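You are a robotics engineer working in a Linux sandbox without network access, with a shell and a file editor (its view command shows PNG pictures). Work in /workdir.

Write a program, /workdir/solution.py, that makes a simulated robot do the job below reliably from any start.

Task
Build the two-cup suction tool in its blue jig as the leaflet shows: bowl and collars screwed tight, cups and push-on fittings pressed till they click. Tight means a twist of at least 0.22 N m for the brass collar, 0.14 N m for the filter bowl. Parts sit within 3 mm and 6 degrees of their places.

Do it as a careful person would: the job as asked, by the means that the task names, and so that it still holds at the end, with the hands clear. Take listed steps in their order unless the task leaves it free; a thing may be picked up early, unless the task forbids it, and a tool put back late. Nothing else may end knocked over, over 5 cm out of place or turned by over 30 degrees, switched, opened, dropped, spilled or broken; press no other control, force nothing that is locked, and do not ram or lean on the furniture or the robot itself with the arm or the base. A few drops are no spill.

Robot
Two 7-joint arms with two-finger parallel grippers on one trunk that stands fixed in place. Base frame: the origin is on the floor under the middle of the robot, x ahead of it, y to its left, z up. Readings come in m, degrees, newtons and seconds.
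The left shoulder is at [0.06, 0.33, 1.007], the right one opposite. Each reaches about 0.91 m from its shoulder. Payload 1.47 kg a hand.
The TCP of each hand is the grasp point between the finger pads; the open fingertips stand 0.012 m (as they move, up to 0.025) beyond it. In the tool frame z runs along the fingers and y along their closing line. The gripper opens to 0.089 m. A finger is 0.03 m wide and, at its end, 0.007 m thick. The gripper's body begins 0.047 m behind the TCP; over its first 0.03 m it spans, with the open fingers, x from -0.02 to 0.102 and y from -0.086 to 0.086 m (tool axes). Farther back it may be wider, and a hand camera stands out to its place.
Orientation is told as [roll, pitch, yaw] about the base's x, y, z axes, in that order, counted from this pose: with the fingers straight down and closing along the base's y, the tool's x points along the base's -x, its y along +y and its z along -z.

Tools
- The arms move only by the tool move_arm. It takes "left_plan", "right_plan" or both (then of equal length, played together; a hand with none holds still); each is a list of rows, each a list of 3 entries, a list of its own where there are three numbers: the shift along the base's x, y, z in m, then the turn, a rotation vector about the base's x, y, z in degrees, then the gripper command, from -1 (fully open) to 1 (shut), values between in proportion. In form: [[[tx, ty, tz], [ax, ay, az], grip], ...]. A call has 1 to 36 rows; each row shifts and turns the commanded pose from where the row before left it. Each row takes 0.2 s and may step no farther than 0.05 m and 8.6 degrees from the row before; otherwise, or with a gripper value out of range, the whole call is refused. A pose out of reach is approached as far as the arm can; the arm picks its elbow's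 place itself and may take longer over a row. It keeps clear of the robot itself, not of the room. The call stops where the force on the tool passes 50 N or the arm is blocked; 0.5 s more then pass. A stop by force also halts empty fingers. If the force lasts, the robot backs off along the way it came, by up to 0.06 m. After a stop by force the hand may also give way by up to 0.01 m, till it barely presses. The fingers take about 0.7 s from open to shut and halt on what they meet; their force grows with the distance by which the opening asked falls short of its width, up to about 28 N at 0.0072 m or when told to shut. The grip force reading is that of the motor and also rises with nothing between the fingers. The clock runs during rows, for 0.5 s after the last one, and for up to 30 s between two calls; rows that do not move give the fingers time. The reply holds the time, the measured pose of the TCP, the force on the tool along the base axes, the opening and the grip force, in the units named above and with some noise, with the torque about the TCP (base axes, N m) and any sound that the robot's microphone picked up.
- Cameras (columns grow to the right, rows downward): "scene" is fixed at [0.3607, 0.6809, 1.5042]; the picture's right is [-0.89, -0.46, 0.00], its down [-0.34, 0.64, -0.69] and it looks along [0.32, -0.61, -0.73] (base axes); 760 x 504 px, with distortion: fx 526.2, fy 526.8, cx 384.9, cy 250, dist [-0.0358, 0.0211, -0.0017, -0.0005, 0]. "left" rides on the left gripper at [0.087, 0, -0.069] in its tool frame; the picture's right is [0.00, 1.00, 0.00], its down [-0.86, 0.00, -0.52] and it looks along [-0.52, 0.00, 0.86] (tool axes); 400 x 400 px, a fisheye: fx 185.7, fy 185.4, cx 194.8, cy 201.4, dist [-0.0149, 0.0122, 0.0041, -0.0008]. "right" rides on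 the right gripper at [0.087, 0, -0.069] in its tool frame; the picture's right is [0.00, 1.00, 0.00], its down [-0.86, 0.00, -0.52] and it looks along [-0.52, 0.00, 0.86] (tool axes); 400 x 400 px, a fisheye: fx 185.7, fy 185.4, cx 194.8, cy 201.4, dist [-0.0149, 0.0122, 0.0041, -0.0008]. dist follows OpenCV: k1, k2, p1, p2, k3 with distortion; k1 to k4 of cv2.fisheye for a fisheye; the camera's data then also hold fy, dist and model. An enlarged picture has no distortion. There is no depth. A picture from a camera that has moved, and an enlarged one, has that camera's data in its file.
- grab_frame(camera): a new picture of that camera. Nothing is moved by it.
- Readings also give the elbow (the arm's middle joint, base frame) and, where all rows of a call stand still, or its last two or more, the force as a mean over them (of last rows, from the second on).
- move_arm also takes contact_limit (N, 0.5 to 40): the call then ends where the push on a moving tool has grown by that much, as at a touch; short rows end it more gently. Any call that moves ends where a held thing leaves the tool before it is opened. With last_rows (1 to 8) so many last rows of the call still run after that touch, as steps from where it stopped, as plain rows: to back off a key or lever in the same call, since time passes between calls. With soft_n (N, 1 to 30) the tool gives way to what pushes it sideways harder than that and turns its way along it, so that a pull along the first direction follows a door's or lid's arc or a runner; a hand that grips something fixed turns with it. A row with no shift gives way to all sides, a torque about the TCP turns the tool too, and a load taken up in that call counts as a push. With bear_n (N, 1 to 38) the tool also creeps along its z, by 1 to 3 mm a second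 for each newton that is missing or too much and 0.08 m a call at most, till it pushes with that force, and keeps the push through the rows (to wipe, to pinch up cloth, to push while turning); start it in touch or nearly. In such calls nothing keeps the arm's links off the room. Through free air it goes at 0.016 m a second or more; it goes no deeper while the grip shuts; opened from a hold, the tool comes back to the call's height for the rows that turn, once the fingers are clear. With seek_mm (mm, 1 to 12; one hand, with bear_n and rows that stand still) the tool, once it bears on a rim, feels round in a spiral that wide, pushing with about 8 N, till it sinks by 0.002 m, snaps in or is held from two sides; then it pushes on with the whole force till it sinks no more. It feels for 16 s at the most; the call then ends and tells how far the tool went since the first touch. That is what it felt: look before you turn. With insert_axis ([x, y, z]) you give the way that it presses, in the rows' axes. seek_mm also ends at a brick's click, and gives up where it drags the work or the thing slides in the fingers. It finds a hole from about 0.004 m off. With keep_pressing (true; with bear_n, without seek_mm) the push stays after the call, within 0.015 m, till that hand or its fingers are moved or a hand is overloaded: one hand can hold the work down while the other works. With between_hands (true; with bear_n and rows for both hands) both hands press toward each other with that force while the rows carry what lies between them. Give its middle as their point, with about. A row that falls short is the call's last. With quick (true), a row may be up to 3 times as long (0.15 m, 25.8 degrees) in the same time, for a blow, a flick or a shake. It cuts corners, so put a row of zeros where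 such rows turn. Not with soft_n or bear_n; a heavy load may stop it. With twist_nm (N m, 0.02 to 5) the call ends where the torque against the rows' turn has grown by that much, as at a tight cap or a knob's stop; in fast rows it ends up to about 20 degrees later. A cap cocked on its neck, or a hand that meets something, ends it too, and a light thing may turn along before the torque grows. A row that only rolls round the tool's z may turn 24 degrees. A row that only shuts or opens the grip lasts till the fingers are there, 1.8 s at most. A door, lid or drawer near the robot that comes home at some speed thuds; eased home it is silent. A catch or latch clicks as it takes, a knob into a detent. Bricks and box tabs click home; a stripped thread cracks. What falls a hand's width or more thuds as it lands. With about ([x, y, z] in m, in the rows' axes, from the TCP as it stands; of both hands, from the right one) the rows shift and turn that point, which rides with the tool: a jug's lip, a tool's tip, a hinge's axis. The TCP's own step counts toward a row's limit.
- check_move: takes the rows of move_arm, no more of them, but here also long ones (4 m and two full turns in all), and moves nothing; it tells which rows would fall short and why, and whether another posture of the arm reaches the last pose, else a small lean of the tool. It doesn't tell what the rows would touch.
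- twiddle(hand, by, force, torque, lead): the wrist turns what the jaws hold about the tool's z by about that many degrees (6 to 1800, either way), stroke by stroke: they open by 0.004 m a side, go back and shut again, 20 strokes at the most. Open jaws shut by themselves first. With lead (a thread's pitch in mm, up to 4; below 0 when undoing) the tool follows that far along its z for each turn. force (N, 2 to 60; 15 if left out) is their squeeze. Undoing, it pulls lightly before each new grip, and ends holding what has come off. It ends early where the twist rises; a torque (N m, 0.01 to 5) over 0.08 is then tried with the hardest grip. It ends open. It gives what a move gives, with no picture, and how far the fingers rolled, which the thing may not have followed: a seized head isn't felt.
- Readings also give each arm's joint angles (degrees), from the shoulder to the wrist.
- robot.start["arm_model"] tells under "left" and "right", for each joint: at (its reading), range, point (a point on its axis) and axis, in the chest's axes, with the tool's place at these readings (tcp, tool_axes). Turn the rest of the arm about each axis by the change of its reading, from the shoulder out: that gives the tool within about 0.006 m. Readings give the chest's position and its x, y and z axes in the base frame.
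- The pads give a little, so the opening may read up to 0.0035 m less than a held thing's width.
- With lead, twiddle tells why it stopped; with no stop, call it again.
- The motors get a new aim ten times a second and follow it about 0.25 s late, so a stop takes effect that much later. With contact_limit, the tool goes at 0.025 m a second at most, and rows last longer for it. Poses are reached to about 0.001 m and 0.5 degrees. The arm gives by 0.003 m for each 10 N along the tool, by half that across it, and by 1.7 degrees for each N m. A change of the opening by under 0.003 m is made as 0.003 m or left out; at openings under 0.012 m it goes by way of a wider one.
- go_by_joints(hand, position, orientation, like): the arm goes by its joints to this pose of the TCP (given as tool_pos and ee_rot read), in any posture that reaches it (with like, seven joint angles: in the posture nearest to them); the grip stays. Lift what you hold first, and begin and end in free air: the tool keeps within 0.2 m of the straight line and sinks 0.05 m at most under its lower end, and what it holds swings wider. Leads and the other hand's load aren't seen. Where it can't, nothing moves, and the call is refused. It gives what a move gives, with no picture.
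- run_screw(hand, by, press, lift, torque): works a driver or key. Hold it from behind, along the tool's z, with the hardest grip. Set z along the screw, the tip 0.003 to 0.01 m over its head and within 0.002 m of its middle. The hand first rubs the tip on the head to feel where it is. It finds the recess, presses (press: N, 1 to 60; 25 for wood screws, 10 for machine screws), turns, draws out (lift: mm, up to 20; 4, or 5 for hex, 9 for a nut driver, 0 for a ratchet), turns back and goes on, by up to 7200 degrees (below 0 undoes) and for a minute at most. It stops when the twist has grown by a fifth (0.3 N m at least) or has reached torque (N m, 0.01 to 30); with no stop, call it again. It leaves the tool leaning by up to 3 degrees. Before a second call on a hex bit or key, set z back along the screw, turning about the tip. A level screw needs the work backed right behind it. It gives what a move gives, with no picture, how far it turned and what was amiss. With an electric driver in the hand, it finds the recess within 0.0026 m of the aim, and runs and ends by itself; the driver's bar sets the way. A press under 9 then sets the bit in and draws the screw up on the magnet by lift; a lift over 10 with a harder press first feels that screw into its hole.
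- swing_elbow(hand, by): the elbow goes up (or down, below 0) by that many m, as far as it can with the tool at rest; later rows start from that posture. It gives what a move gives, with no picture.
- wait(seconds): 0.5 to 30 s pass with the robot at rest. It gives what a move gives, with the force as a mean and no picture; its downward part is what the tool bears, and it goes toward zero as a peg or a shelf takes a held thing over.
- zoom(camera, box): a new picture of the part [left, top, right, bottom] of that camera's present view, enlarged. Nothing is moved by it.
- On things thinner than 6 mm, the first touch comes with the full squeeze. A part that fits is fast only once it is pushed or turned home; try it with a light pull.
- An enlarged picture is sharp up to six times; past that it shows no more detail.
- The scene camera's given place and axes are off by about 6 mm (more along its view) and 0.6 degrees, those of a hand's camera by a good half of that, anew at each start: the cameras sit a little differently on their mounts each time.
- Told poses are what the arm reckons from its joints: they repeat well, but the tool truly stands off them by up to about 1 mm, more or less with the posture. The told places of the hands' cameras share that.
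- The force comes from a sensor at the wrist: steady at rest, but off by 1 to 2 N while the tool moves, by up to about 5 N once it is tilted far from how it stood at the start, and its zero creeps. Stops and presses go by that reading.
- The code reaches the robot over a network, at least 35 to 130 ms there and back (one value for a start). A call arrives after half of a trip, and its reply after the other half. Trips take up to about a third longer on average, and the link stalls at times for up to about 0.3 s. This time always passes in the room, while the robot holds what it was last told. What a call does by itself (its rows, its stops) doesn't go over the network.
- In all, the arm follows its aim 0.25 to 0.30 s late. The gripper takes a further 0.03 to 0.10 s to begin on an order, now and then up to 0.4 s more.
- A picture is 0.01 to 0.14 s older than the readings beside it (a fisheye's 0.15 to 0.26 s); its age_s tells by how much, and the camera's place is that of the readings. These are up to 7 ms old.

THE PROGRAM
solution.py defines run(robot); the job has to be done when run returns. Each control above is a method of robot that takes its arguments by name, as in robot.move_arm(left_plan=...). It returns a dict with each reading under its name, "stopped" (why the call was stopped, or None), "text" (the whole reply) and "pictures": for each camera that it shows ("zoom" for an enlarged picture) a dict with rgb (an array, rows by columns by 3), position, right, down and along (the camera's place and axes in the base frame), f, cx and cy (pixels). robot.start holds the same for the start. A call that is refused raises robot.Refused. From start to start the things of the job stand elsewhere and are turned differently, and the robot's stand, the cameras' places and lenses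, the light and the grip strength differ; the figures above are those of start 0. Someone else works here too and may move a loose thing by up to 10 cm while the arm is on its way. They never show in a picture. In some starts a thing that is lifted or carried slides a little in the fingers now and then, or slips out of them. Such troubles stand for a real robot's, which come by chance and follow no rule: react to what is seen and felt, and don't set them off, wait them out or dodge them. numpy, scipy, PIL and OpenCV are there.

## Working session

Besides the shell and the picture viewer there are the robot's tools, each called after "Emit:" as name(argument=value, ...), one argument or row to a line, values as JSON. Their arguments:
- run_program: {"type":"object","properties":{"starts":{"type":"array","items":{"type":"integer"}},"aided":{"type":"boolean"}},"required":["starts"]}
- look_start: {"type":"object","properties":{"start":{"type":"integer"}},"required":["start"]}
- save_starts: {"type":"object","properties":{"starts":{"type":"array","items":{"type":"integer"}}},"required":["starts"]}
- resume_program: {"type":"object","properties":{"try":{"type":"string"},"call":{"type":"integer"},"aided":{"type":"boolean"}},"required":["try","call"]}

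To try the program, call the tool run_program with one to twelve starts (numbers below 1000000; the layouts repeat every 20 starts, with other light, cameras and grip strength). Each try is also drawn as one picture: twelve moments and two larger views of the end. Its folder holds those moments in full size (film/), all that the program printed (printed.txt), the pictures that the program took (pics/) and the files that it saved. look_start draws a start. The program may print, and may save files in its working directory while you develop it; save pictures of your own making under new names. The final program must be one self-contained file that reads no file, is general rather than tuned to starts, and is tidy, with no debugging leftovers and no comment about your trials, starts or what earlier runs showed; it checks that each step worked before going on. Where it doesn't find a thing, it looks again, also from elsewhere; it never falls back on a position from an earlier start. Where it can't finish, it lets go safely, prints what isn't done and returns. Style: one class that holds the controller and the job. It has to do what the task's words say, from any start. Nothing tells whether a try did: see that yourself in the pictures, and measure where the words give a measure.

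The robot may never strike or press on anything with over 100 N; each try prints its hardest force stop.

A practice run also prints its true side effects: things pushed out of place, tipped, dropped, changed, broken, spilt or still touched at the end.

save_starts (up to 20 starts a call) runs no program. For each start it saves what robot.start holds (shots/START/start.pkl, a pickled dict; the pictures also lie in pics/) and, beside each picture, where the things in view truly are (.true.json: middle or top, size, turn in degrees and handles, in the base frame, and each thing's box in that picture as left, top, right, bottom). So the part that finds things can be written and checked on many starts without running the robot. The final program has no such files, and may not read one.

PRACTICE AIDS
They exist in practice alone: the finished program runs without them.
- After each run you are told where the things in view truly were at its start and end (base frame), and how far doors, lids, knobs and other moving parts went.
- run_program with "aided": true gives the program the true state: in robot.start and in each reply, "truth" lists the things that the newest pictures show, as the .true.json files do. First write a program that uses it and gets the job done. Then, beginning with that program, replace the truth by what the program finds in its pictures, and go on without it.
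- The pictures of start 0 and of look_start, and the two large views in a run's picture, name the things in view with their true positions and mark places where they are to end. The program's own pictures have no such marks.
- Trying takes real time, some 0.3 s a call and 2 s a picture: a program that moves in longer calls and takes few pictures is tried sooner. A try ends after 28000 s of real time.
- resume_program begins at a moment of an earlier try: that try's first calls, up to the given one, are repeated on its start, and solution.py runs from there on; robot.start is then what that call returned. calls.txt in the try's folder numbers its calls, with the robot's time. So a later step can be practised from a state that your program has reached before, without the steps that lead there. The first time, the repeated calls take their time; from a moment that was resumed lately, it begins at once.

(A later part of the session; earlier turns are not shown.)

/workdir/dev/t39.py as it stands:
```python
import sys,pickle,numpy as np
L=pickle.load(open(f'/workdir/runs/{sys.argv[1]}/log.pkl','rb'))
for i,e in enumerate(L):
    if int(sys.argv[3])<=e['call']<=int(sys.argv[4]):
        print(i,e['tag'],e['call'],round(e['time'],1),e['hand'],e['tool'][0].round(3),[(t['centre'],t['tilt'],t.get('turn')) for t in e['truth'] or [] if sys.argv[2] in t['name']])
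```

```bash
cd /workdir/dev; awk '$1>=832' ../runs/048_start83/notes.txt | grep -vE " (slide|load|inhand|advance) " | cut -c1-110 | awk '$3!="turn" || NR%6==0' | awk '$3!="bear" || NR%3==0' | head -90; echo; grep -E "CHAOS|TROUBLE|HUNTED" ../runs/048_start97/notes.txt | cut -c1-150| awk '$1>760' | head -6; OMP_NUM_THREADS=1 python3 t39.py 048_start83 "tool bar" 832 1190 | cut -c1-120
```

```text
832 1447 bar 686 [-0.312  0.361  0.051  0.     0.     0.   ] 0.809
832 1447 barerr [ 0.4 -0.7]
832 1447 inspect spring 0.768 0.216
832 1447 HUNTED True [([0.492, -0.004, 0.752], 0), ([0.631, -0.035, 0.834], 0)]
832 1447 move left spring [  0.493  -0.003   0.771 135.     10.   ] [  0.63    0.215   0.853 135.     10.   ] 
844 1475 sight [-0.075  0.     0.   ]
846 1475 bar 410 [ 0.193  0.129 -0.109  0.     0.     0.   ] 0.902
846 1475 barerr [1.2 0.7]
855 1489 sink True -1.795 [-1.9 -0.9  1.7]
858 1492 inspect spring 0.734 0.306
858 1492 move left sleeve [  0.542   0.06    0.775 150.     20.   ] [  0.629  -0.033   0.881 150.     20.   ] 
868 1508 sight [-0.075  0.     0.   ]
870 1508 bar 648 [-0.084  0.285  0.039  0.     0.     0.   ] 0.819
870 1508 barerr [1.1 1. ]
879 1522 sink True -0.081 [-0.301  0.5    1.5  ]
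882 1524 inspect sleeve 0.697 -0.192
882 1524 move left sleeve [  0.457   0.082   0.773 150.     10.   ] [  0.63    0.217   0.879 150.     10.   ] 
892 1540 sight [-0.075  0.     0.   ]
894 1540 bar 430 [-0.055  0.002 -0.239  0.     0.     0.   ] 0.742
894 1540 barerr [1.1 1. ]
903 1553 sink True -0.348 [-1.098  0.399  3.9  ]
906 1556 inspect sleeve 0.682 -0.21
906 1556 move left collar [ 0.55   0.124  0.766 15.     0.   ] [ 0.631  0.216  0.907 30.     0.   ] 0.438
917 1576 sight [-0.065 -0.037  0.   ]
919 1576 bar 149 [ 0.328  0.078 -0.026  0.     0.     0.   ] 0.711
919 1576 barerr [1.4 1. ]
926 1586 sink True -0.403 [-2.097  0.402  1.799]
929 1589 inspect collar 0.828 -0.427
934 1601 bar 745 [-0.237 -0.207 -0.039  0.     0.     0.   ] 0.817
934 1601 barerr [1.1 0.8]
948 1640 turn 9.999 1610.001 0.036 [ 1.158  3.024 -0.105] True
962 1684 turn 10.0 970.1 0.036 [-0.738  3.921  1.703] True
976 1729 turn 10.3 330.201 0.01 [-0.043 -1.178  2.998] True
986 1753 turn 77.6 78.0 0.211 [-1.574 -1.324 -0.099] True
991 1758 screwed collar [([0.63, 0.215, 0.887], 0), ([0.579, -0.365, 0.746], 0)]
991 1758 move right collar [  0.579  -0.367   0.768 180.     10.   ] [  0.63   -0.034   0.909 180.     10.   ]
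1004 1783 sight [-0.075  0.     0.   ]
1006 1783 bar 408 [ 0.304 -0.612 -0.287  0.     0.     0.   ] 0.728
1006 1783 barerr [ 0.7 -1.3]
1015 1794 sink False -0.082 [-0.9  0.8  0.4]
1018 1797 inspect collar 0.676 1.634
1022 1805 bar 754 [-0.365 -0.4   -0.017  0.     0.     0.   ] 0.912
1022 1805 barerr [ 0.4 -1.7]
1036 1843 turn 50.1 1609.699 0.02 [ 0.698 -1.317  2.798] True
1050 1886 turn 49.8 969.599 0.02 [ 1.397 -2.02   1.1  ] True
1064 1933 turn 49.7 329.3 0.021 [3.197 2.381 1.299] True
1075 1957 screwed collar [([0.63, 0.215, 0.878], 0), ([0.63, -0.035, 0.887], 0)]
1075 1957 move right cup [  0.47   -0.101   0.768 210.     10.   ] [  0.63   -0.037   0.914 210.     10.   ] 0
1085 1975 sight [-0.075  0.     0.   ]
1087 1975 bar 357 [ 0.007  0.417 -0.023  0.     0.     0.   ] 0.919
1087 1975 barerr [ 0.4 -1.3]
1093 1985 sink True -0.296 [0.    0.3   2.099]
1096 1987 inspect cup 0.853 1.154
1100 1991 bar 779 [ 0.014 -0.371  0.7    0.     0.     0.   ] 0.869
1100 1991 barerr [ 0.4 -1.6]
1104 1997 sink False 1.323 [-0.098 -0.1    1.098]
1105 1998 bear [-0.4 -0.2  0. ] [0.804 0.101 2.396]
1108 2000 bear [-0.1  0.  -0.2] [0.306 0.003 9.09 ]
1112 2004 bear [ 0.  -0.1  0. ] [-0.396 -0.698  4.993]
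1115 2006 bear [ 0.  -0.2 -0.1] [ 0.007 -0.297 11.588]
1118 2009 bear [-0.1 -0.1 -0.4] [ 0.909  0.605 17.583]
1121 2012 bear [-0.3  0.1 -0.2] [-0.389 -0.295 24.382]
1124 2014 bear [-0.1 -0.4 -0.7] [-0.487 -0.394 29.378]
1125 2014 STOP stopped in row 5 (right hand): the arm was blocked; the commanded pose is now the measured one
1125 2014 HEARD ['heard: snap']
1126 2017 STOP stopped in row 4 (right hand): the held thing left the tool; the commanded pose is now the meas
1127 2019 move left cup [  0.709   0.389   0.766 165.      0.   ] [  0.631   0.213   0.911 165.      0.   ] 0.
1140 2044 sight [-0.075  0.     0.   ]
1142 2044 bar 332 [-0.631 -6.836  0.081  0.     0.     0.   ] 0.807
1142 2044 barerr [-0.5  2. ]
1150 2055 sink False 8.0 [-0.5 -0.   0.6]
1151 2055 bear [-1.3 -0.3 -2.4] [-0.  -0.3  0.4]
1155 2059 sink True -0.5 [-1.602  0.803  3.598]
1158 2062 inspect cup 0.691 1.896
1162 2065 bar 904 [0.124 0.781 0.457 0.    0.    0.   ] 0.554
1162 2065 barerr [-0.4  2.8]
1166 2072 sink False 2.458 [0.008 0.3   1.296]
1168 2073 bear [ 0.2  0.2 -0.1] [-0.896  0.303  5.694]
1172 2076 bear [ 0.  -0.1  0. ] [ 0.206 -0.503  3.101]
1175 2079 bear [ 0.1 -0.1 -0.5] [ 0.099 -0.399 10.199]
1178 2081 bear [-0.2 -0.2 -1.2] [ 0.094  0.202 16.399]
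1181 2084 bear [-0.4 -0.6 -1.5] [-1.711  0.299 24.206]
1183 2085 HEARD ['heard: snap']
1183 2086 bear [-1.  -0.8 -2.2] [-0.613 -1.398 27.502]
1184 2086 STOP stopped in row 3 (left hand): the held thing left the tool; the commanded pose is now the measu

844 1470 TROUBLE the right arm was stopped on its way: stopped in row 7 (right hand): the held thing left the tool; the commanded pose is now the meas
847 1473 HUNTED True [([0.79, 0.45, 0.752], 0), ([0.742, -0.181, 0.763], 150)]
1000 1819 HUNTED False [([0.79, 0.45, 0.752], 0), ([0.76, -0.178, 0.767], 133)]
1157 2067 HUNTED False [([0.68, 0.165, 0.897], 0), ([0.76, -0.178, 0.767], 133)]
1157 2067 TROUBLE no loose cup is to be seen
1263 2246 HUNTED False [([0.68, 0.165, 0.897], 0), ([0.76, -0.178, 0.767], 133)]
164 examine 832 1447.3 right [ 0.645 -0.053  0.951] [([0.63, 0.09, 0.825], 0, None)]
165 look_again 838 1463.2 left [ 0.493 -0.004  0.841] [([0.63, 0.09, 0.825], 0, None)]
166 sight 845 1474.9 left [0.556 0.216 0.935] [([0.63, 0.09, 0.825], 0, None)]
167 sight 846 1474.9 left [0.556 0.216 0.935] [([0.63, 0.09, 0.825], 0, None)]
168 examine 858 1491.9 left [0.631 0.217 0.941] [([0.63, 0.09, 0.825], 0, None)]
169 look_again 862 1497.4 left [0.541 0.06  0.844] [([0.63, 0.09, 0.825], 0, None)]
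170 sight 869 1508.1 left [ 0.552 -0.034  0.939] [([0.63, 0.09, 0.825], 0, None)]
171 sight 870 1508.1 left [ 0.552 -0.034  0.939] [([0.63, 0.09, 0.825], 0, None)]
172 examine 882 1524.3 left [ 0.628 -0.033  0.949] [([0.63, 0.09, 0.825], 0, None)]
173 look_again 886 1529.6 left [0.456 0.083 0.843] [([0.63, 0.09, 0.825], 0, None)]
174 sight 893 1540.2 left [0.556 0.216 0.938] [([0.63, 0.09, 0.825], 0, None)]
175 sight 894 1540.2 left [0.556 0.216 0.938] [([0.63, 0.09, 0.825], 0, None)]
176 examine 906 1556.0 left [0.631 0.216 0.948] [([0.63, 0.09, 0.825], 0, None)]
177 look_again 910 1564.4 left [0.548 0.123 0.835] [([0.63, 0.09, 0.825], 0, None)]
178 sight 918 1576.5 left [0.567 0.179 0.93 ] [([0.63, 0.09, 0.825], 0, None)]
179 sight 919 1576.5 left [0.567 0.179 0.93 ] [([0.63, 0.09, 0.825], 0, None)]
180 examine 929 1588.9 left [0.632 0.216 0.977] [([0.63, 0.09, 0.825], 0, None)]
181 come_down 934 1600.6 left [0.632 0.216 0.977] [([0.63, 0.09, 0.825], 0, None)]
182 look_again 998 1770.3 right [ 0.578 -0.366  0.838] []
183 sight 1005 1782.8 right [ 0.554 -0.036  0.932] [([0.63, 0.09, 0.825], 0, None)]
184 sight 1006 1782.8 right [ 0.554 -0.036  0.932] [([0.63, 0.09, 0.825], 0, None)]
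185 examine 1018 1796.7 right [ 0.629 -0.037  0.978] [([0.63, 0.09, 0.825], 0, None)]
186 come_down 1022 1804.9 right [ 0.631 -0.036  0.978] [([0.63, 0.09, 0.825], 0, None)]
187 look_again 1079 1963.4 right [ 0.47  -0.102  0.838] [([0.63, 0.09, 0.825], 0, None)]
188 sight 1086 1975.0 right [ 0.555 -0.037  0.934] [([0.63, 0.09, 0.825], 0, None)]
189 sight 1087 1975.0 right [ 0.555 -0.037  0.934] [([0.63, 0.09, 0.825], 0, None)]
190 examine 1096 1987.3 right [ 0.629 -0.036  0.984] [([0.63, 0.09, 0.825], 0, None)]
191 come_down 1100 1990.6 right [ 0.64  -0.031  1.006] [([0.63, 0.09, 0.825], 0, None)]
192 look_again 1134 2030.8 left [0.709 0.389 0.835] [([0.631, 0.082, 0.83], 2, None)]
193 sight 1141 2044.0 left [0.557 0.216 0.932] [([0.631, 0.082, 0.83], 2, None)]
194 sight 1142 2044.0 left [0.557 0.216 0.932] [([0.631, 0.082, 0.83], 2, None)]
195 examine 1158 2061.9 left [0.632 0.209 0.981] [([0.631, 0.082, 0.83], 2, None)]
196 come_down 1162 2065.3 left [0.631 0.208 1.002] [([0.631, 0.082, 0.83], 2, None)]
```

```bash
cd /workdir; ls; ls dev dev/src; wc -l dev/src/*; ls runs | tail -30
```

```text
dev
pics
runs
shots
solution.py
start0
dev:
a1.py
a2.py
a3.py
a4.py
a5.py
a6.py
a7.py
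a8.py
base.py
build.py
cal.pkl
chk.py
cols.pkl
e1.py
e10.py
e2.py
e3.py
e4.py
e5.py
e6.py
e7.py
e8.py
e9.py
ed.py
hard1.pkl
hard2.pkl
hard3.pkl
hard4.pkl
held.pkl
kin.py
lay.pkl
leaf.pkl
leaflet.png
logs.py
m.png
m1.png
m2.png
maps.py
mk.sh
mkres.py
mont.py
o0.txt
o1.txt
o2.txt
scenes0.png
scenes1.png
src
src_019
src_026
src_028
src_030
src_042
t1.py
t10.py
t11.py
t12.py
t13.py
t14.py
t15.py
t16.py
t17.py
t18.py
t19.py
t2.py
t20.py
t21.py
t22.py
t23.py
t24.py
t25.py
t26.py
t27.py
t28.py
t29.py
t3.py
t30.py
t31.py
t32.py
t33.py
t34.py
t35.py
t36.py
t37.py
t38.py
t39.py
t4.py
t40.py
t41.py
t42.py
t43.py
t44.py
t45.py
t46.py
t47.py
t48.py
t49.py
t5.py
t50.py
t51.py
t52.py
t53.py
t54.py
t55.py
t56.py
t57.py
t58.py
t6.py
t7.py
t8.py
t9.py
util.py
vt.py
world.pkl

dev/src:
p0_head.py
p0b_kinds.py
p1_motion.py
p2_vision.py
p3_look.py
p4_find.py
p5_parts.py
p6_plan.py
p7_act.py
p8_job.py
x_chaos.py
x_collect.py
x_e1.py
x_e2.py
x_log.py
x_res.py
x_run.py
   232 dev/src/p0_head.py
   226 dev/src/p0b_kinds.py
   346 dev/src/p1_motion.py
   102 dev/src/p2_vision.py
    55 dev/src/p3_look.py
    99 dev/src/p4_find.py
   171 dev/src/p5_parts.py
   271 dev/src/p6_plan.py
   388 dev/src/p7_act.py
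   220 dev/src/p8_job.py
    22 dev/src/x_chaos.py
    17 dev/src/x_collect.py
    16 dev/src/x_e1.py
     7 dev/src/x_e2.py
    66 dev/src/x_log.py
    20 dev/src/x_res.py
     3 dev/src/x_run.py
  2261 total
042_start70
043_start71
043_start72
043_start74
043_start75
043_start76
043_start77
043_start78
043_start79
043_start80
043_start82
043_start84
043_start87
044_start82
045_start22
045_start42
045_start62
045_start82
046_start72
047_start72
048_start81
048_start83
048_start85
048_start86
048_start88
048_start89
048_start90
048_start92
048_start95
048_start97
```

```bash
cd /workdir/dev/src; cat p0_head.py p0b_kinds.py p1_motion.py
```

```text
"""Builds the two-cup suction tool in its jig, step by step as the leaflet shows.

A pose is (x, y, z, yaw, tilt): the TCP, the heading of the hand and its lean about the closing
line, in m and degrees. A body is a part, the jig or the leaflet: a kind, a position and axes.
"""
import re
from contextlib import suppress
from copy import copy
from functools import lru_cache
from itertools import combinations, product
from types import SimpleNamespace as Record

import cv2
import numpy as np
from scipy.optimize import least_squares
from scipy.spatial.transform import Rotation

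MM = 0.001
UP = np.array([0.0, 0.0, 1.0])
HANDS = ("left", "right")
OPEN = 0.089
CAMERA_AT = np.array([0.087, 0.0, -0.069])
CAMERA_AXES = np.array([[0, 1, 0], [-0.8555, 0, -0.5178], [-0.5178, 0, 0.8555]]).T
UPRIGHT_ARM = [0, 0, 0, 90, 0, 70, 0]
CORNERS = np.array(list(product((-1.0, 1.0), repeat=3)))
RINGS = np.array([[np.cos(a), np.sin(a), z] for a in np.arange(24) * np.pi / 12 for z in (-1, 1)])


def turn(vector):
    """The matrix of a rotation vector in degrees."""
    return Rotation.from_rotvec(vector, degrees=True).as_matrix()


def attitude(poses):
    """The tool's axes at one pose or many."""
    yaw, tilt = np.radians(poses[..., 3]), np.radians(poses[..., 4])
    cy, sy, ct, st = np.cos(yaw), np.sin(yaw), np.cos(tilt), np.sin(tilt)
    rows = [[-cy * ct, -sy, -cy * st], [-sy * ct, cy, -sy * st], [st, 0 * st, -ct]]
    return np.moveaxis(np.array(rows), (0, 1), (-2, -1))


def heading(vector):
    return np.degrees(np.arctan2(vector[..., 1], vector[..., 0]))


def unit(vectors):
    return vectors / (np.linalg.norm(vectors, axis=-1, keepdims=True) + 1e-12)


def wrap(angle):
    return (angle + 180) % 360 - 180


def raised(pose, height, way=UP):
    return pose + np.append(height * way, (0, 0))


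def between(start, goal, pace=0.04, swing=7.5):
    """Evenly spaced poses after start, up to goal."""
    step = goal - start
    count = int(np.ceil(max(np.linalg.norm(step[:3]) / pace, np.hypot(*step[3:]) / swing, 1)))
    return start + np.arange(1, count + 1)[:, None] / count * step


def box(xs, ys, zs, paint=None, axes=np.eye(3), origin=(0, 0, 0)):
    """A solid from its extents in mm."""
    low, high = np.sort(np.array([xs, ys, zs], float)).T * MM
    return Record(centre=np.array(origin) * MM + axes @ (low + high) / 2, axes=axes,
                  half=(high - low) / 2, round=False, paint=paint)


def drum(radius, zs, paint=None, x=0, y=0):
    """An upright cylinder, in mm."""
    solid = box((x - radius, x + radius), (y - radius, y + radius), zs, paint)
    solid.round = True
    return solid


def placed(solids, position, axes, margin=0.0):
    """The solids of a body, moved to its place and grown by a margin."""
    return [Record(centre=position + axes @ s.centre, axes=axes @ s.axes, half=s.half + margin,
                   round=s.round, paint=s.paint) for s in solids]


def distance(points, solid):
    """Signed distances of points from a solid."""
    local = (points - solid.centre) @ solid.axes
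    if solid.round:
        over = np.stack([np.hypot(local[:, 0], local[:, 1]) - solid.half[0],
                         np.abs(local[:, 2]) - solid.half[2]], 1)
    else:
        over = np.abs(local) - solid.half
    return np.linalg.norm(np.maximum(over, 0), axis=1) + np.minimum(over.max(1), 0)


def top_of(solid):
    return solid.centre[2] + np.abs(solid.axes[2]) @ solid.half


def skin(solid, spacing):
    """Points on the surface of a solid, its edges included."""
    counts = np.ceil(2 * solid.half / spacing).astype(int) + 1
    grid = np.stack(np.meshgrid(*(np.linspace(-1, 1, n) for n in counts)), -1).reshape(-1, 3)
    grid = grid[np.abs(grid).max(1) > 0.999]
    if solid.round:
        flat = grid[:, :2]
        flat *= (np.abs(flat).max(1) / np.maximum(np.hypot(*flat.T), 1e-9))[:, None]
    return solid.centre + (grid * solid.half) @ solid.axes.T


def fingertip(width):
    """How far the fingertips stand beyond the TCP at an opening."""
    return np.sqrt(0.055 ** 2 - (width / 2 - 0.009) ** 2) - 0.030


def hand_solids(width):
    """Fingers, links, body and camera of a hand, in the tool's axes."""
    half, tip = width / 2 / MM, fingertip(width) / MM
    knuckle = np.array([54 + 0.74 * half, np.interp(half, (0, 27, 45), (-41, -55, -72))])
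    solids = [box((-27, 27), (-52, 52), (-82, -47)), box((-35, 35), (-52, 52), (-135, -82)),
              box((-58, -33), (-15, 15), (-120, -83)),
              box((-14, 14), (-14, 14), (-27, 0), axes=turn([0, -31, 0]), origin=(84, 0, -73)),
              box((-60, 0), (-6, 6), (-6, 6), axes=turn([0, -33, 0]), origin=(82, 0, -90))]
    for side in (-1, 1):
        solids.append(box((-15.5, 15.5), side * np.array([half, half + 7]), (tip - 11, tip)))
        solids.append(box((-15.5, 15.5), side * np.array([half, half + 14]), (tip - 40, tip - 11)))
        solids.append(box((-15, 15), side * np.array([half, half + 18]), (-50, tip - 40)))
        for start in (np.array([half + 18, tip - 45]), np.array([50, knuckle[1] - 22])):
            span = (knuckle - start) * (side, 1)
            axes = turn([np.degrees(np.arctan2(span[1], span[0])), 0, 0])
            inward = side * (-10 if span[1] < 0 else 10)
            solids.append(box((-8, 8), (0, np.hypot(*span)), (0, inward), axes=axes,
                              origin=(0, side * start[0], start[1])))
    return solids


@lru_cache(maxsize=None)
def hand_points(millimetres):
    """Points on the outside of a hand at an opening."""
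    return np.vstack([skin(solid, 0.007 if solid.centre[2] > -0.09 else 0.014)
                      for solid in hand_solids(millimetres * MM)])


def hidden(points, eye, solids):
    """Which points lie behind or inside any of the solids, seen from the eye."""
    result = np.zeros(len(points), bool)
    for solid in solids:
        half = solid.half - 0.3 * MM
        if half.min() <= 0:
            continue
        start, ray = (eye - solid.centre) @ solid.axes, (points - eye) @ solid.axes + 1e-12
        ends = np.sort([(-half - start) / ray, (half - start) / ray], 0)
        enter, leave = ends[0].max(1), ends[1].min(1)
        if solid.round:
            a, b = (ray[:, :2] ** 2).sum(1), ray[:, :2] @ start[:2]
            square = b ** 2 - a * (start[:2] @ start[:2] - half[0] ** 2)
            root = np.sqrt(np.maximum(square, 0))
            enter, leave = np.maximum(enter, (-b - root) / a), np.minimum(leave, (-b + root) / a)
        result |= (enter < leave) & (enter < 1) & (leave > 0)
    return result


def contours(solid, eye, spacing):
    """Points on the edges and the outline of a solid, and the edges' directions there."""
    half, points, ways, lines = solid.half, [], [], []
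    if solid.round:
        angles = np.linspace(0, 2 * np.pi, max(12, int(2 * np.pi * half[0] / spacing)), endpoint=False)
        ring = np.stack([np.cos(angles), np.sin(angles), 0 * angles], 1)
        for level in {-half[2], half[2]}:
            points.append(ring * half[0] + level * UP)
            ways.append(np.cross(UP, ring))
        local = (eye - solid.centre) @ solid.axes
        spread = np.arccos(min(half[0] / np.hypot(*local[:2]), 1))
        for angle in np.arctan2(local[1], local[0]) + np.array([-spread, spread]):
            lines.append((half[0] * np.array([np.cos(angle), np.sin(angle), 0]), 2))
    else:
        lines = [(np.roll([0, a, b], axis) * half, axis) for axis in range(3) for a in (-1, 1) for b in (-1, 1)]
    for middle, axis in lines:
        count = int(2 * half[axis] / spacing)
        way = np.tile(np.eye(3)[axis], (count, 1))
        points.append(middle + way * ((np.arange(count)[:, None] + 0.5) / max(count, 1) * 2 - 1) * half[axis])
        ways.append(way)
    return solid.centre + np.vstack(points) @ solid.axes.T, np.vstack(ways) @ solid.axes.T


def pixels(view, points):
    local = (points - view.position) @ view.axes
    return view.f * local[..., :2] / np.maximum(local[..., 2:], 0.01) + view.middle


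def sample(image, places):
    """The image's values at pixel places of any shape."""
    flat = places.reshape(-1, 2).astype(np.float32)
    padded = np.vstack([flat, np.zeros((512 - len(flat) % 512, 2), np.float32)]).reshape(-1, 512, 2)
    values = cv2.remap(image, padded, None, cv2.INTER_LINEAR, borderMode=cv2.BORDER_REPLICATE)
    return values.reshape(-1, *image.shape[2:])[:len(flat)].reshape(*places.shape[:-1], *image.shape[2:])


def moved(points, change, pivot, axes=np.eye(3)):
    """Points after a shift (mm) and a turn (degrees) about a pivot, both told in the given axes."""
    return (points - pivot) @ turn(axes @ change[3:6]).T + pivot + axes @ change[:3] * MM


def shifted(body, change, pivot, axes=np.eye(3)):
    """A body after the same kind of change."""
    return Record(kind=body.kind, position=moved(body.position, change, pivot, axes),
                  axes=turn(axes @ change[3:6]) @ body.axes)


def grid(half, step, dimensions):
    return np.array(list(product(np.arange(-half, half + step / 2, step), repeat=dimensions)))


def on_level(view, places, level):
    """The points at a height that pixel places show."""
    rays = np.concatenate([(places - view.middle) / view.f, np.ones_like(places[..., :1])], -1) @ view.axes.T
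    return view.position + rays * ((level - view.position[2]) / np.minimum(rays[..., 2:], -1e-3))


def silhouette(view, solid):
    """The corners, in pixels, of the convex outline of a solid."""
    corners = (RINGS if solid.round else CORNERS) * solid.half @ solid.axes.T + solid.centre
    return cv2.convexHull(pixels(view, corners).astype(np.float32))[:, 0]


def cover(view, solids):
    """A mask of the pixels that solids take up."""
    mask = np.zeros(view.image.shape[:2], np.uint8)
    for solid in solids:
        if ((solid.centre - view.position) @ view.axes[:, 2]) > 0:
            cv2.fillConvexPoly(mask, np.round(16 * silhouette(view, solid)).astype(np.int32), 1, shift=4)
    return mask > 0


def stack(paint, radius, low, high, below=0.0, above=0.0, x=0, y=0):
    """A cylinder with chamfers at its lower and upper ends, in mm."""
    solids, middle = [drum(radius, (low + below, high - above), paint, x, y)], (low + high) / 2
    if below:
        solids.append(drum(radius - below, (low, middle), paint, x, y))
    if above:
        solids.append(drum(radius - above, (middle, high), paint, x, y))
    return solids


def bore(radius, *levels, x=0):
    """The rims of a hole."""
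    return [drum(radius, (level, level), "hole", x) for level in levels]


def part(look, hull, **traits):
    """A kind of part: how it looks, the room that it takes and how it is handled."""
    height = max(solid.centre[2] + solid.half[2] for solid in hull)
    return Record(**{"look": look, "hull": hull, "height": height, "girth": 2 * hull[0].half[:2],
                     "round": hull[0].round, "either_way": False, "mark": look[0].paint, "squeeze": 0.01, "give": 0.001, **traits})


def tube(paint, radius, height, chamfer, hole, **traits):
    """A kind of part that is the same at both ends."""
    look = stack(paint, radius, 0, height, chamfer, chamfer) + bore(hole, 0, height)
    return part(look, [drum(radius, (0, height))], either_way=True, **traits)


BAR = ([box((-20, 20), (-147, 147), (-9.2, -0.8), "black"), drum(17.9, (0, 1.5), "steel", y=60)]
       + stack("steel", 13.3, 1.5, 9, 0, 0.8, y=60) + stack("steel", 4, 9, 23, 0, 1.2, y=60)
       + stack("brass", 5, 0, 10.5, 0, 1.5)
       + [s for x in (-10, 10) for s in stack("brass", 3, 0, 10.3, 0, 1.2, x, -60)]
       + [s for y in (-125, 125) for s in stack("steel", 5, 0, 78.5, y=y) + stack("steel", 4, 78.5, 91, 0, 1.2, y=y)])
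STAND = [box((-44, 44), (-169, 169), (-66, -58), "steel"), drum(31.5, (-52, -44), "steel"), drum(18, (-44, -10), "black")]
STAND += [box((-26.5, 26.5), (126 * side, 154 * side), (-58, -1), "blue") for side in (-1, 1)]
SCREWS = [drum(4, (-58, -55), x=x, y=y) for x in (-36, 36) for y in (-161, 161)]
KINDS = {
    "jig": Record(look=BAR, hull=BAR + STAND + SCREWS),
    "filter": tube("cream", 9, 30, 0.8, 4.9),
    "bush": tube("white", 13, 16, 0, 6.1),
    "spring": part([drum(9.6, (1.5, 22.5), "green")] + bore(6.1, 1.5, 22.5), [drum(9.8, (0, 24))], either_way=True),
    "sleeve": tube("black", 12, 26, 0.8, 5.8),
    "collar": tube("brass", 21, 12, 1, 6.3),
    "bowl": part([drum(17.2, (0, 12), "dark")] + stack("clear", 17, 12, 44, 0, 3) + bore(15.2, 0), [drum(17.5, (0, 44))]),
    "sensor": part([drum(12, (0, 10), "steel")] + stack("yellow", 12, 10, 36, 0, 2) + bore(5, 0), [drum(12, (0, 36))], mark="yellow"),
    "silencer": part([drum(9, (0, 8.3), "brass")] + stack("orange", 9, 8.3, 28, 0, 3) + bore(4, 0), [drum(9, (0, 28))], mark="orange"),
    "ejector": part([box((-19, 19), (-13, 13), (0, 26), "blue"), drum(4, (26, 35), "brass")] + bore(3, 0, x=-10) + bore(3, 0, x=10),
                    [box((-19, 19), (-13, 13), (0, 26)), drum(4, (26, 35))]),
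    "cup": part([drum(27, (7.3, 8.3), "red"), drum(22, (0, 23.5), "red"), drum(27, (23, 24), "red"), drum(25.4, (24, 24), "inner"),
                 drum(18, (16.1, 16.1), "inner"), drum(4.2, (14.2, 14.2), "inner")] + bore(4, 0),
                [drum(27, (0, 24))], squeeze=0.017, give=0.014),
}
SHEET = [box((-1, 1), (-210, 210), (0, 297), axes=turn([0, lean, 0]), origin=(x, 0, 0)) for x, lean in ((0, 30), (297, -30))]
KINDS["leaflet"] = Record(hull=SHEET + [box((0, 297), (-210, 210), (0, 1))])
COUNTS = {"filter": 1, "bowl": 1, "sensor": 1, "ejector": 1, "silencer": 1, "bush": 2, "spring": 2, "sleeve": 2, "collar": 2, "cup": 2}


def step(kind, along, entry, rest, seat, bite=None, tips=12, click=False, twist=None, run=None):
    """A part's place along the bar, and the heights of its foot: at the pin's tip, let down, and home.

    It is safe on its pin once it has sunk by the bite, and is pressed with the fingertips so far
    apart. A thread runs for about so many degrees and is tightened to a twist in N m.
    """
    return Record(kind=kind, along=along * MM, entry=entry * MM, rest=rest * MM, seat=seat * MM,
                  bite=(bite or min((entry - rest) / 2, 22)) * MM, tips=tips * MM, click=click,
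                  twist=twist, run=run, foot=None, done=False)


def leaflet_steps():
    """The leaflet's steps in their order, each with the places that it fills."""
    steps = [[step("filter", 60, 23, 9, 9)], [step("bowl", 60, 39, 7, 2.2, bite=32, twist=0.19, run=1070)],
             [step("sensor", 0, 10.5, 1.2, 0, tips=0, click=True)], [step("ejector", -60, 10.3, 1.2, 0, tips=13, click=True)],
             [step("silencer", -60, 35, 27.2, 26, tips=0, click=True)]]
    stems = [("bush", 0, 0, {}), ("spring", 16, 16, {}), ("sleeve", 40, 40, {}),
             ("collar", 75.2, 66, {"twist": 0.29, "run": 2250}), ("cup", 79.2, 78, {"tips": 44, "click": True})]
    return steps + [[step(kind, y, 91, rest, seat, **how) for y in (125, -125)] for kind, rest, seat, how in stems]


TILTS = (0, 10, 20, 30, 40, -15, -30)
STEEP_TILTS = range(-40, 65, 5)
< truncated lines 315-534 >
...ge(0, len(rows), 36):
            if self.call("move_arm", **{hand + "_plan": rows[first:first + 36]}, **limits)["stopped"]:
                return False
        return True

    def rows(self, hand, poses):
        position, axes = self.tool(hand)
        places = np.vstack([position, poses[:, :3]])
        frames = np.concatenate([axes[None], attitude(poses)])
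        spins = Rotation.from_matrix(frames[1:] @ frames[:-1].transpose(0, 2, 1))
        return list(zip(np.diff(places, axis=0), spins.as_rotvec(degrees=True)))

    def move(self, hand, poses, settle=1, **limits):
        """Runs the tool through poses, one a row; tells whether it got to the last."""
        rows = self.rows(hand, poses) + [(np.zeros(3), np.zeros(3))] * settle
        done = self.play(hand, rows, **limits)
        if done:
            self.arms[hand].yaw = poses[-1, 3]
        else:
            nearest = np.abs(wrap(poses[:, 3] - self.pose(hand)[3])).argmin()
            self.arms[hand].yaw = poses[nearest, 3]
        return done

    def line(self, hand, goal, pace=0.04, **limits):
        return self.move(hand, between(self.pose(hand), goal, pace), **limits)

    def shift(self, hand, vector, pace=0.04, **limits):
        """Shifts the commanded pose, so that a push in force stays."""
        count = int(np.ceil(max(np.linalg.norm(vector) / pace, 1)))
        return self.play(hand, [(np.array(vector) / count, np.zeros(3))] * count, **limits)

    def grip(self, hand, opening):
        self.arms[hand].opening = float(np.clip(opening, 0, OPEN))
        self.shift(hand, np.zeros(3))

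    # ---- arms: kinematics, clearance and travel

    def forward(self, hand, joints):
        """Tool position, tool axes, Jacobian and joint places for rows of joint angles."""
        arm = self.arms[hand]
        frame, offset = np.tile(np.eye(3), (len(joints), 1, 1)), np.zeros((len(joints), 3))
        spins = Rotation.from_rotvec(((joints - arm.zero)[..., None] * arm.axes).reshape(-1, 3))
        spins = spins.as_matrix().reshape(-1, 7, 3, 3)
        axes, places = np.empty((2, len(joints), 7, 3))
        for i in range(7):
            axes[:, i], places[:, i] = frame @ arm.axes[i], frame @ arm.points[i] + offset
            frame = frame @ spins[:, i]
            offset = places[:, i] - frame @ arm.points[i]
        position = frame @ arm.tcp + offset
        jacobian = np.concatenate([np.cross(axes, position[:, None] - places), 0.3 * axes], 2)
        return position, frame @ arm.tool, jacobian.transpose(0, 2, 1), places

    def nearer(self, hand, joints, poses, straighten=0.0):
        """One least-norm step of the joints toward poses, and the miss before it."""
        position, axes, jacobian, _ = self.forward(hand, joints)
        spin = Rotation.from_matrix(attitude(poses) @ axes.transpose(0, 2, 1)).as_rotvec()
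        miss = np.hstack([poses[:, :3] - position, 0.3 * spin])
        bias = -straighten * joints * (0, 0, 1, 0, 0, 0, 0)
        wanted = miss[..., None] - jacobian @ bias[..., None]
        gram = jacobian @ jacobian.transpose(0, 2, 1) + 1e-4 * np.eye(6)
        step = bias + (jacobian.transpose(0, 2, 1) @ np.linalg.solve(gram, wanted))[..., 0]
        step /= np.maximum(np.abs(step).max(1, keepdims=True) / 0.6, 1)
        return joints + step, np.linalg.norm(miss, axis=1)

    def solve(self, hand, poses):
        """Elbow-up joint angles for poses, and their strain: infinite where out of reach."""
        joints = np.tile(np.radians(UPRIGHT_ARM), (len(poses), 1))
        position = self.forward(hand, joints[:1])[0][0]
        start = np.array([*position, 180, 0])
        for share in np.minimum(np.arange(1, 13) / 8, 1):
            joints, miss = self.nearer(hand, joints, start + share * (poses - start), 0.3)
        degrees = np.degrees(joints)
        strain = (np.maximum(70 - degrees[:, 3], 0) / 25) ** 2 + 2 * (degrees[:, 3] < 43) + (degrees[:, 2] / 50) ** 2
        strain += (degrees[:, 4] / 100) ** 2 + (np.maximum(np.abs(degrees[:, 6]) - 130, 0) / 40) ** 2
        return joints, np.where((miss < 0.002) & self.sound(hand, joints, 0.14), strain, np.inf)

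    def follow(self, hand, joints, poses):
        """The joint angles that the arm takes through poses, or None if it cannot."""
        joints, path = joints[None], []
        for pose in poses:
            for _ in range(6):
                joints, miss = self.nearer(hand, joints, pose[None])
                if miss[0] < 0.003:
                    break
            if miss[0] > 0.003 or (path and np.abs(joints[0] - path[-1]).max() > 0.7):
                return None
            path.append(joints[0])
        return np.array(path) if self.sound(hand, np.array(path), 0.04).all() else None

    def sound(self, hand, joints, spare):
        """Whether postures keep off the joints' limits and the arm's links off the room."""
        low, high = self.arms[hand].limits
        good = ((joints > low + spare) & (joints < high - spare)).all(1)
        good &= joints[:, 3] > np.radians(21) + spare / 2
        position, axes, _, places = self.forward(hand, joints)
        elbow, wrist, along = places[:, 3], places[:, 4], axes[..., 2]
        balls = [(elbow, 0.085), ((elbow + wrist) / 2, 0.08), (wrist, 0.085),
                 (position - 0.25 * along, 0.055), (position - 0.17 * along, 0.05)]
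        solids = self.obstacles()
        for centre, radius in balls:
            good &= centre[:, 2] - radius > self.table.z + 0.01
            good &= centre[:, 1] - radius > self.table.sides[0]
            good &= self.gap(centre[:, None], solids, radius + 0.01) > radius
        return good

    def obstacles(self, without=()):
        """The solids of all that is known to stand on the table, with margins."""
        if self.jig is None:
            return [box((300, 1300), (-900, 900), (700, 930)), box((820, 1300), (-900, 900), (700, 1040))]
        bodies = [(self.jig, 0.0015), (self.leaflet, 0.01)]
        bodies += [(part, 0.0015) for part in self.mounted(without)] + [(part, 0.002) for part in self.loose]
        return [solid for body, margin in bodies if body and not any(body is other for other in without)
                for solid in solids_of(body, margin=margin)]

    def on_bar(self, site, foot):
        """The part of a site with its foot at a height above the bar."""
        return Record(kind=site.kind, position=self.jig.position + self.jig.axes @ (0, site.along, foot), axes=self.jig.axes)

    def mounted(self, without=()):
        return [self.on_bar(site, site.foot) for sites in self.steps for site in sites
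                if site.foot is not None and not any(site is other for other in without)]

    @staticmethod
    def gap(clouds, solids, far):
        """The least distance from each cloud of points to any solid, up to far."""
        least = np.full(len(clouds), far, float)
        points = clouds.reshape(-1, 3)
        low, high = points.min(0), points.max(0)
        for solid in solids:
            reach = np.abs(solid.axes) @ solid.half + far
            if (solid.centre + reach < low).any() or (solid.centre - reach > high).any():
                continue
            near = np.flatnonzero(points[:, 2] < solid.centre[2] + reach[2])
            near = near[(np.abs(points[near, :2] - solid.centre[:2]) < reach[:2]).all(1)]
            if len(near):
                np.minimum.at(least, near // clouds.shape[1], distance(points[near], solid))
        return least

    def clearance(self, poses, points, without=(), far=0.015):
        """How far points that ride with the tool stay from the things on the table."""
        clouds = poses[:, None, :3] + points @ attitude(poses).transpose(0, 2, 1)
        return np.minimum(self.gap(clouds, self.obstacles(without), far), clouds[..., 2].min(1) - self.table.z)

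    def outline(self, hand):
        """Points on the hand and on what it holds."""
        points, load = hand_points(round(self.width(hand) / MM)), self.arms[hand].load
        return points if load is None else np.vstack([points, self.cargo(load)])

    @staticmethod
    def cargo(body):
        return np.vstack([skin(s, 0.007) for s in solids_of(body)])

    def skimming(self, start, goal, points):
        """The corner poses of the straight way from start to goal that stays lowest."""
        track = np.vstack([start, between(start, goal, 0.02)])
        track[:, 2], tight = min(start[2], goal[2]), np.arange(len(track))
        for _ in range(20):
            tight = tight[self.clearance(track[tight], points) < 0.0145]
            if not len(tight):
                break
            track[tight, 2] += 0.012
        levels = np.pad(track[:, 2], 1, mode="edge")
        levels = np.max([levels[:-2], levels[1:-1], levels[2:]], 0)
        levels[[0, -1]] = np.maximum(levels[[0, -1]], (start[2], goal[2]))
        track[:, 2] = np.minimum(np.maximum.accumulate(levels), np.maximum.accumulate(levels[::-1])[::-1])
        return [track[0], *track[1:-1][np.abs(np.diff(track[:, 2], 2)) > 1e-6], track[-1], goal]

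    def plain_ways(self, hand, start, goal, points):
        """Lists of corner poses from start to goal, the plainest first; a load is carried low."""
        shoulder = self.arms[hand].shoulder

        def drawn_in(pose, level):
            arm = pose[:2] - shoulder[:2]
            x, y = shoulder[:2] + arm * min(1, 0.55 / np.linalg.norm(arm))
            return np.array([max(x, self.table.front + 0.13) if self.arms[hand].load else x, y, level, pose[3], 0])

        def above(pose, level, backward):
            way = -attitude(pose)[:, 2] if backward else UP
            return pose + np.append(way * max(level - pose[2], 0) / way[2], (0, 0))

        if self.arms[hand].load:
            yield self.skimming(start, goal, points)
        levels = self.table.z + np.array([0.13, 0.17, 0.2, 0.23, 0.27, 0.34])
        levels = [max(start[2], goal[2]), *levels[levels > min(start[2], goal[2])]]
        for backward, level in product((False, True), levels):
            over_start, over_goal = above(start, level, backward), above(goal, level, backward)
            inner = [drawn_in(start, over_start[2]), drawn_in(goal, over_goal[2])]
            yield [over_start, over_goal, goal]
            yield [over_start, drawn_in((start + goal) / 2, max(over_start[2], over_goal[2])), over_goal, goal]
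            yield [over_start, *inner, over_goal, goal]
            yield [*inner, goal]

    def sidesteps(self, hand, pose, points):
        """Where an arm is too stretched to rise far from a pose: the best clear steps toward its shoulder."""
        if np.isfinite(self.solve(hand, raised(pose, 0.12)[None])[1][0]):
            return []
        inward = heading(self.arms[hand].shoulder - pose[:3])
        poses = np.array([raised(pose, 1, far * turn([0, 0, inward + angle])[:, 0] + up * UP)
                          for far, angle, up in product((0.06, 0.12), range(-75, 76, 15), (0, 0.025))])
        strain = self.solve(hand, raised(poses, 0.08))[1]
        room = np.array([self.clearance(between(pose, aside, 0.01), points).min() for aside in poses])
        costs = strain - 1000 * room
        return poses[np.argsort(costs)[:min(np.isfinite(costs).sum(), 2)]]

    def ways(self, hand, start, goal, points):
        yield from self.plain_ways(hand, start, goal, points)
        for aside in self.sidesteps(hand, start, points):
            yield from ([aside, *corners] for corners in self.plain_ways(hand, aside, goal, points))
        for aside in self.sidesteps(hand, goal, points):
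            yield from ([*corners, goal] for corners in self.plain_ways(hand, start, aside, points))

    def routes(self, hand, joints, start, goal, points):
        """The clear ways from start to goal as rows of poses; last those that are tight or swivel the elbow."""
        margin, awkward = min(0.012, self.clearance(np.array([start, goal]), points).min() - MM), []
        for corners in self.ways(hand, start, goal, points):
            legs = [(a, b) for a, b in zip([start] + corners, corners) if np.abs(a - b).max() > 1e-4]
            legs = legs or [(start, goal)]
            poses = np.vstack([np.vstack([between(a, b, 0.03 if self.arms[hand].load else 0.04), b]) for a, b in legs])
            room = min(self.clearance(between(a, b, 0.015, 6), points).min() for a, b in legs)
            path = self.follow(hand, joints, poses) if room >= min(margin, 0.005) else None
            if path is None or path[:, 3].min() < min(0.65, joints[3] - 0.06, path[-1, 3] - 0.06):
                continue
            if room >= margin and abs(path[-1, 2]) < 0.9:
                yield poses
            else:
                awkward.append((room, poses))
        yield from (poses for _, poses in sorted(awkward, key=lambda way: -way[0]))

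    def in_reach(self, hand, poses):
        """Asks the robot whether it would get through poses."""
        stride = -(-len(poses) // 36)
        rows = self.rows(hand, poses[::-stride][::-1])
        plan = [[shift.tolist(), spin.tolist(), 0] for shift, spin in rows]
        return "fall short" not in self.robot.check_move(**{hand + "_plan": plan})["text"]

    def travel(self, hand, goal, must=True):
        """Takes a hand through free air to a pose, with the other hand out of its way.

        From here on the jig stands where this hand last saw it: the arms differ by some millimetres.
        """
        self.park(HANDS[1 - HANDS.index(hand)])
        self.errand, self.jig = (hand, goal), self.arms[hand].jig or self.jig
        return self.run_to(hand, goal, must)

    def run_to(self, hand, goal, must=True):
        """Takes a hand to a pose by the first clear way; tells whether there was one."""
        if abs(self.joints(hand)[2]) > 0.45:
            self.call("swing_elbow", hand=hand, by=0.3)
        for poses in self.routes(hand, self.joints(hand), self.pose(hand), goal, self.outline(hand)):
            if self.in_reach(hand, poses):
                self.arms[hand].way = UP
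                if self.move(hand, poses, settle=2):
                    return True
                raise RuntimeError(f"the {hand} arm was stopped on its way: {self.now['stopped']}")
        if must:
            raise RuntimeError(f"the {hand} arm has no clear way")
        return False

    def park(self, hand):
        """Brings an arm to its rest pose, elbow up."""
        arm = self.arms[hand]
        if arm.parked:
            return
        x, y, z, yaw, _ = self.pose(hand)
        if (z < self.table.z + (0.29 if self.jig else 0.24) or x > 0.65) and not self.run_to(hand, arm.rest, must=False):
            self.run_to(hand, np.array([min(x, 0.55), y, arm.rest[2], yaw, 0]))
        posture = self.solve(hand, arm.rest[None])[0][0]
        if np.abs(self.joints(hand) - posture).max() > 0.2:
            self.call("go_by_joints", hand=hand, position=arm.rest[:3].tolist(),
                      orientation=[0, 0, 180], like=np.degrees(posture).tolist())
        arm.yaw, arm.parked = 180.0, True
```

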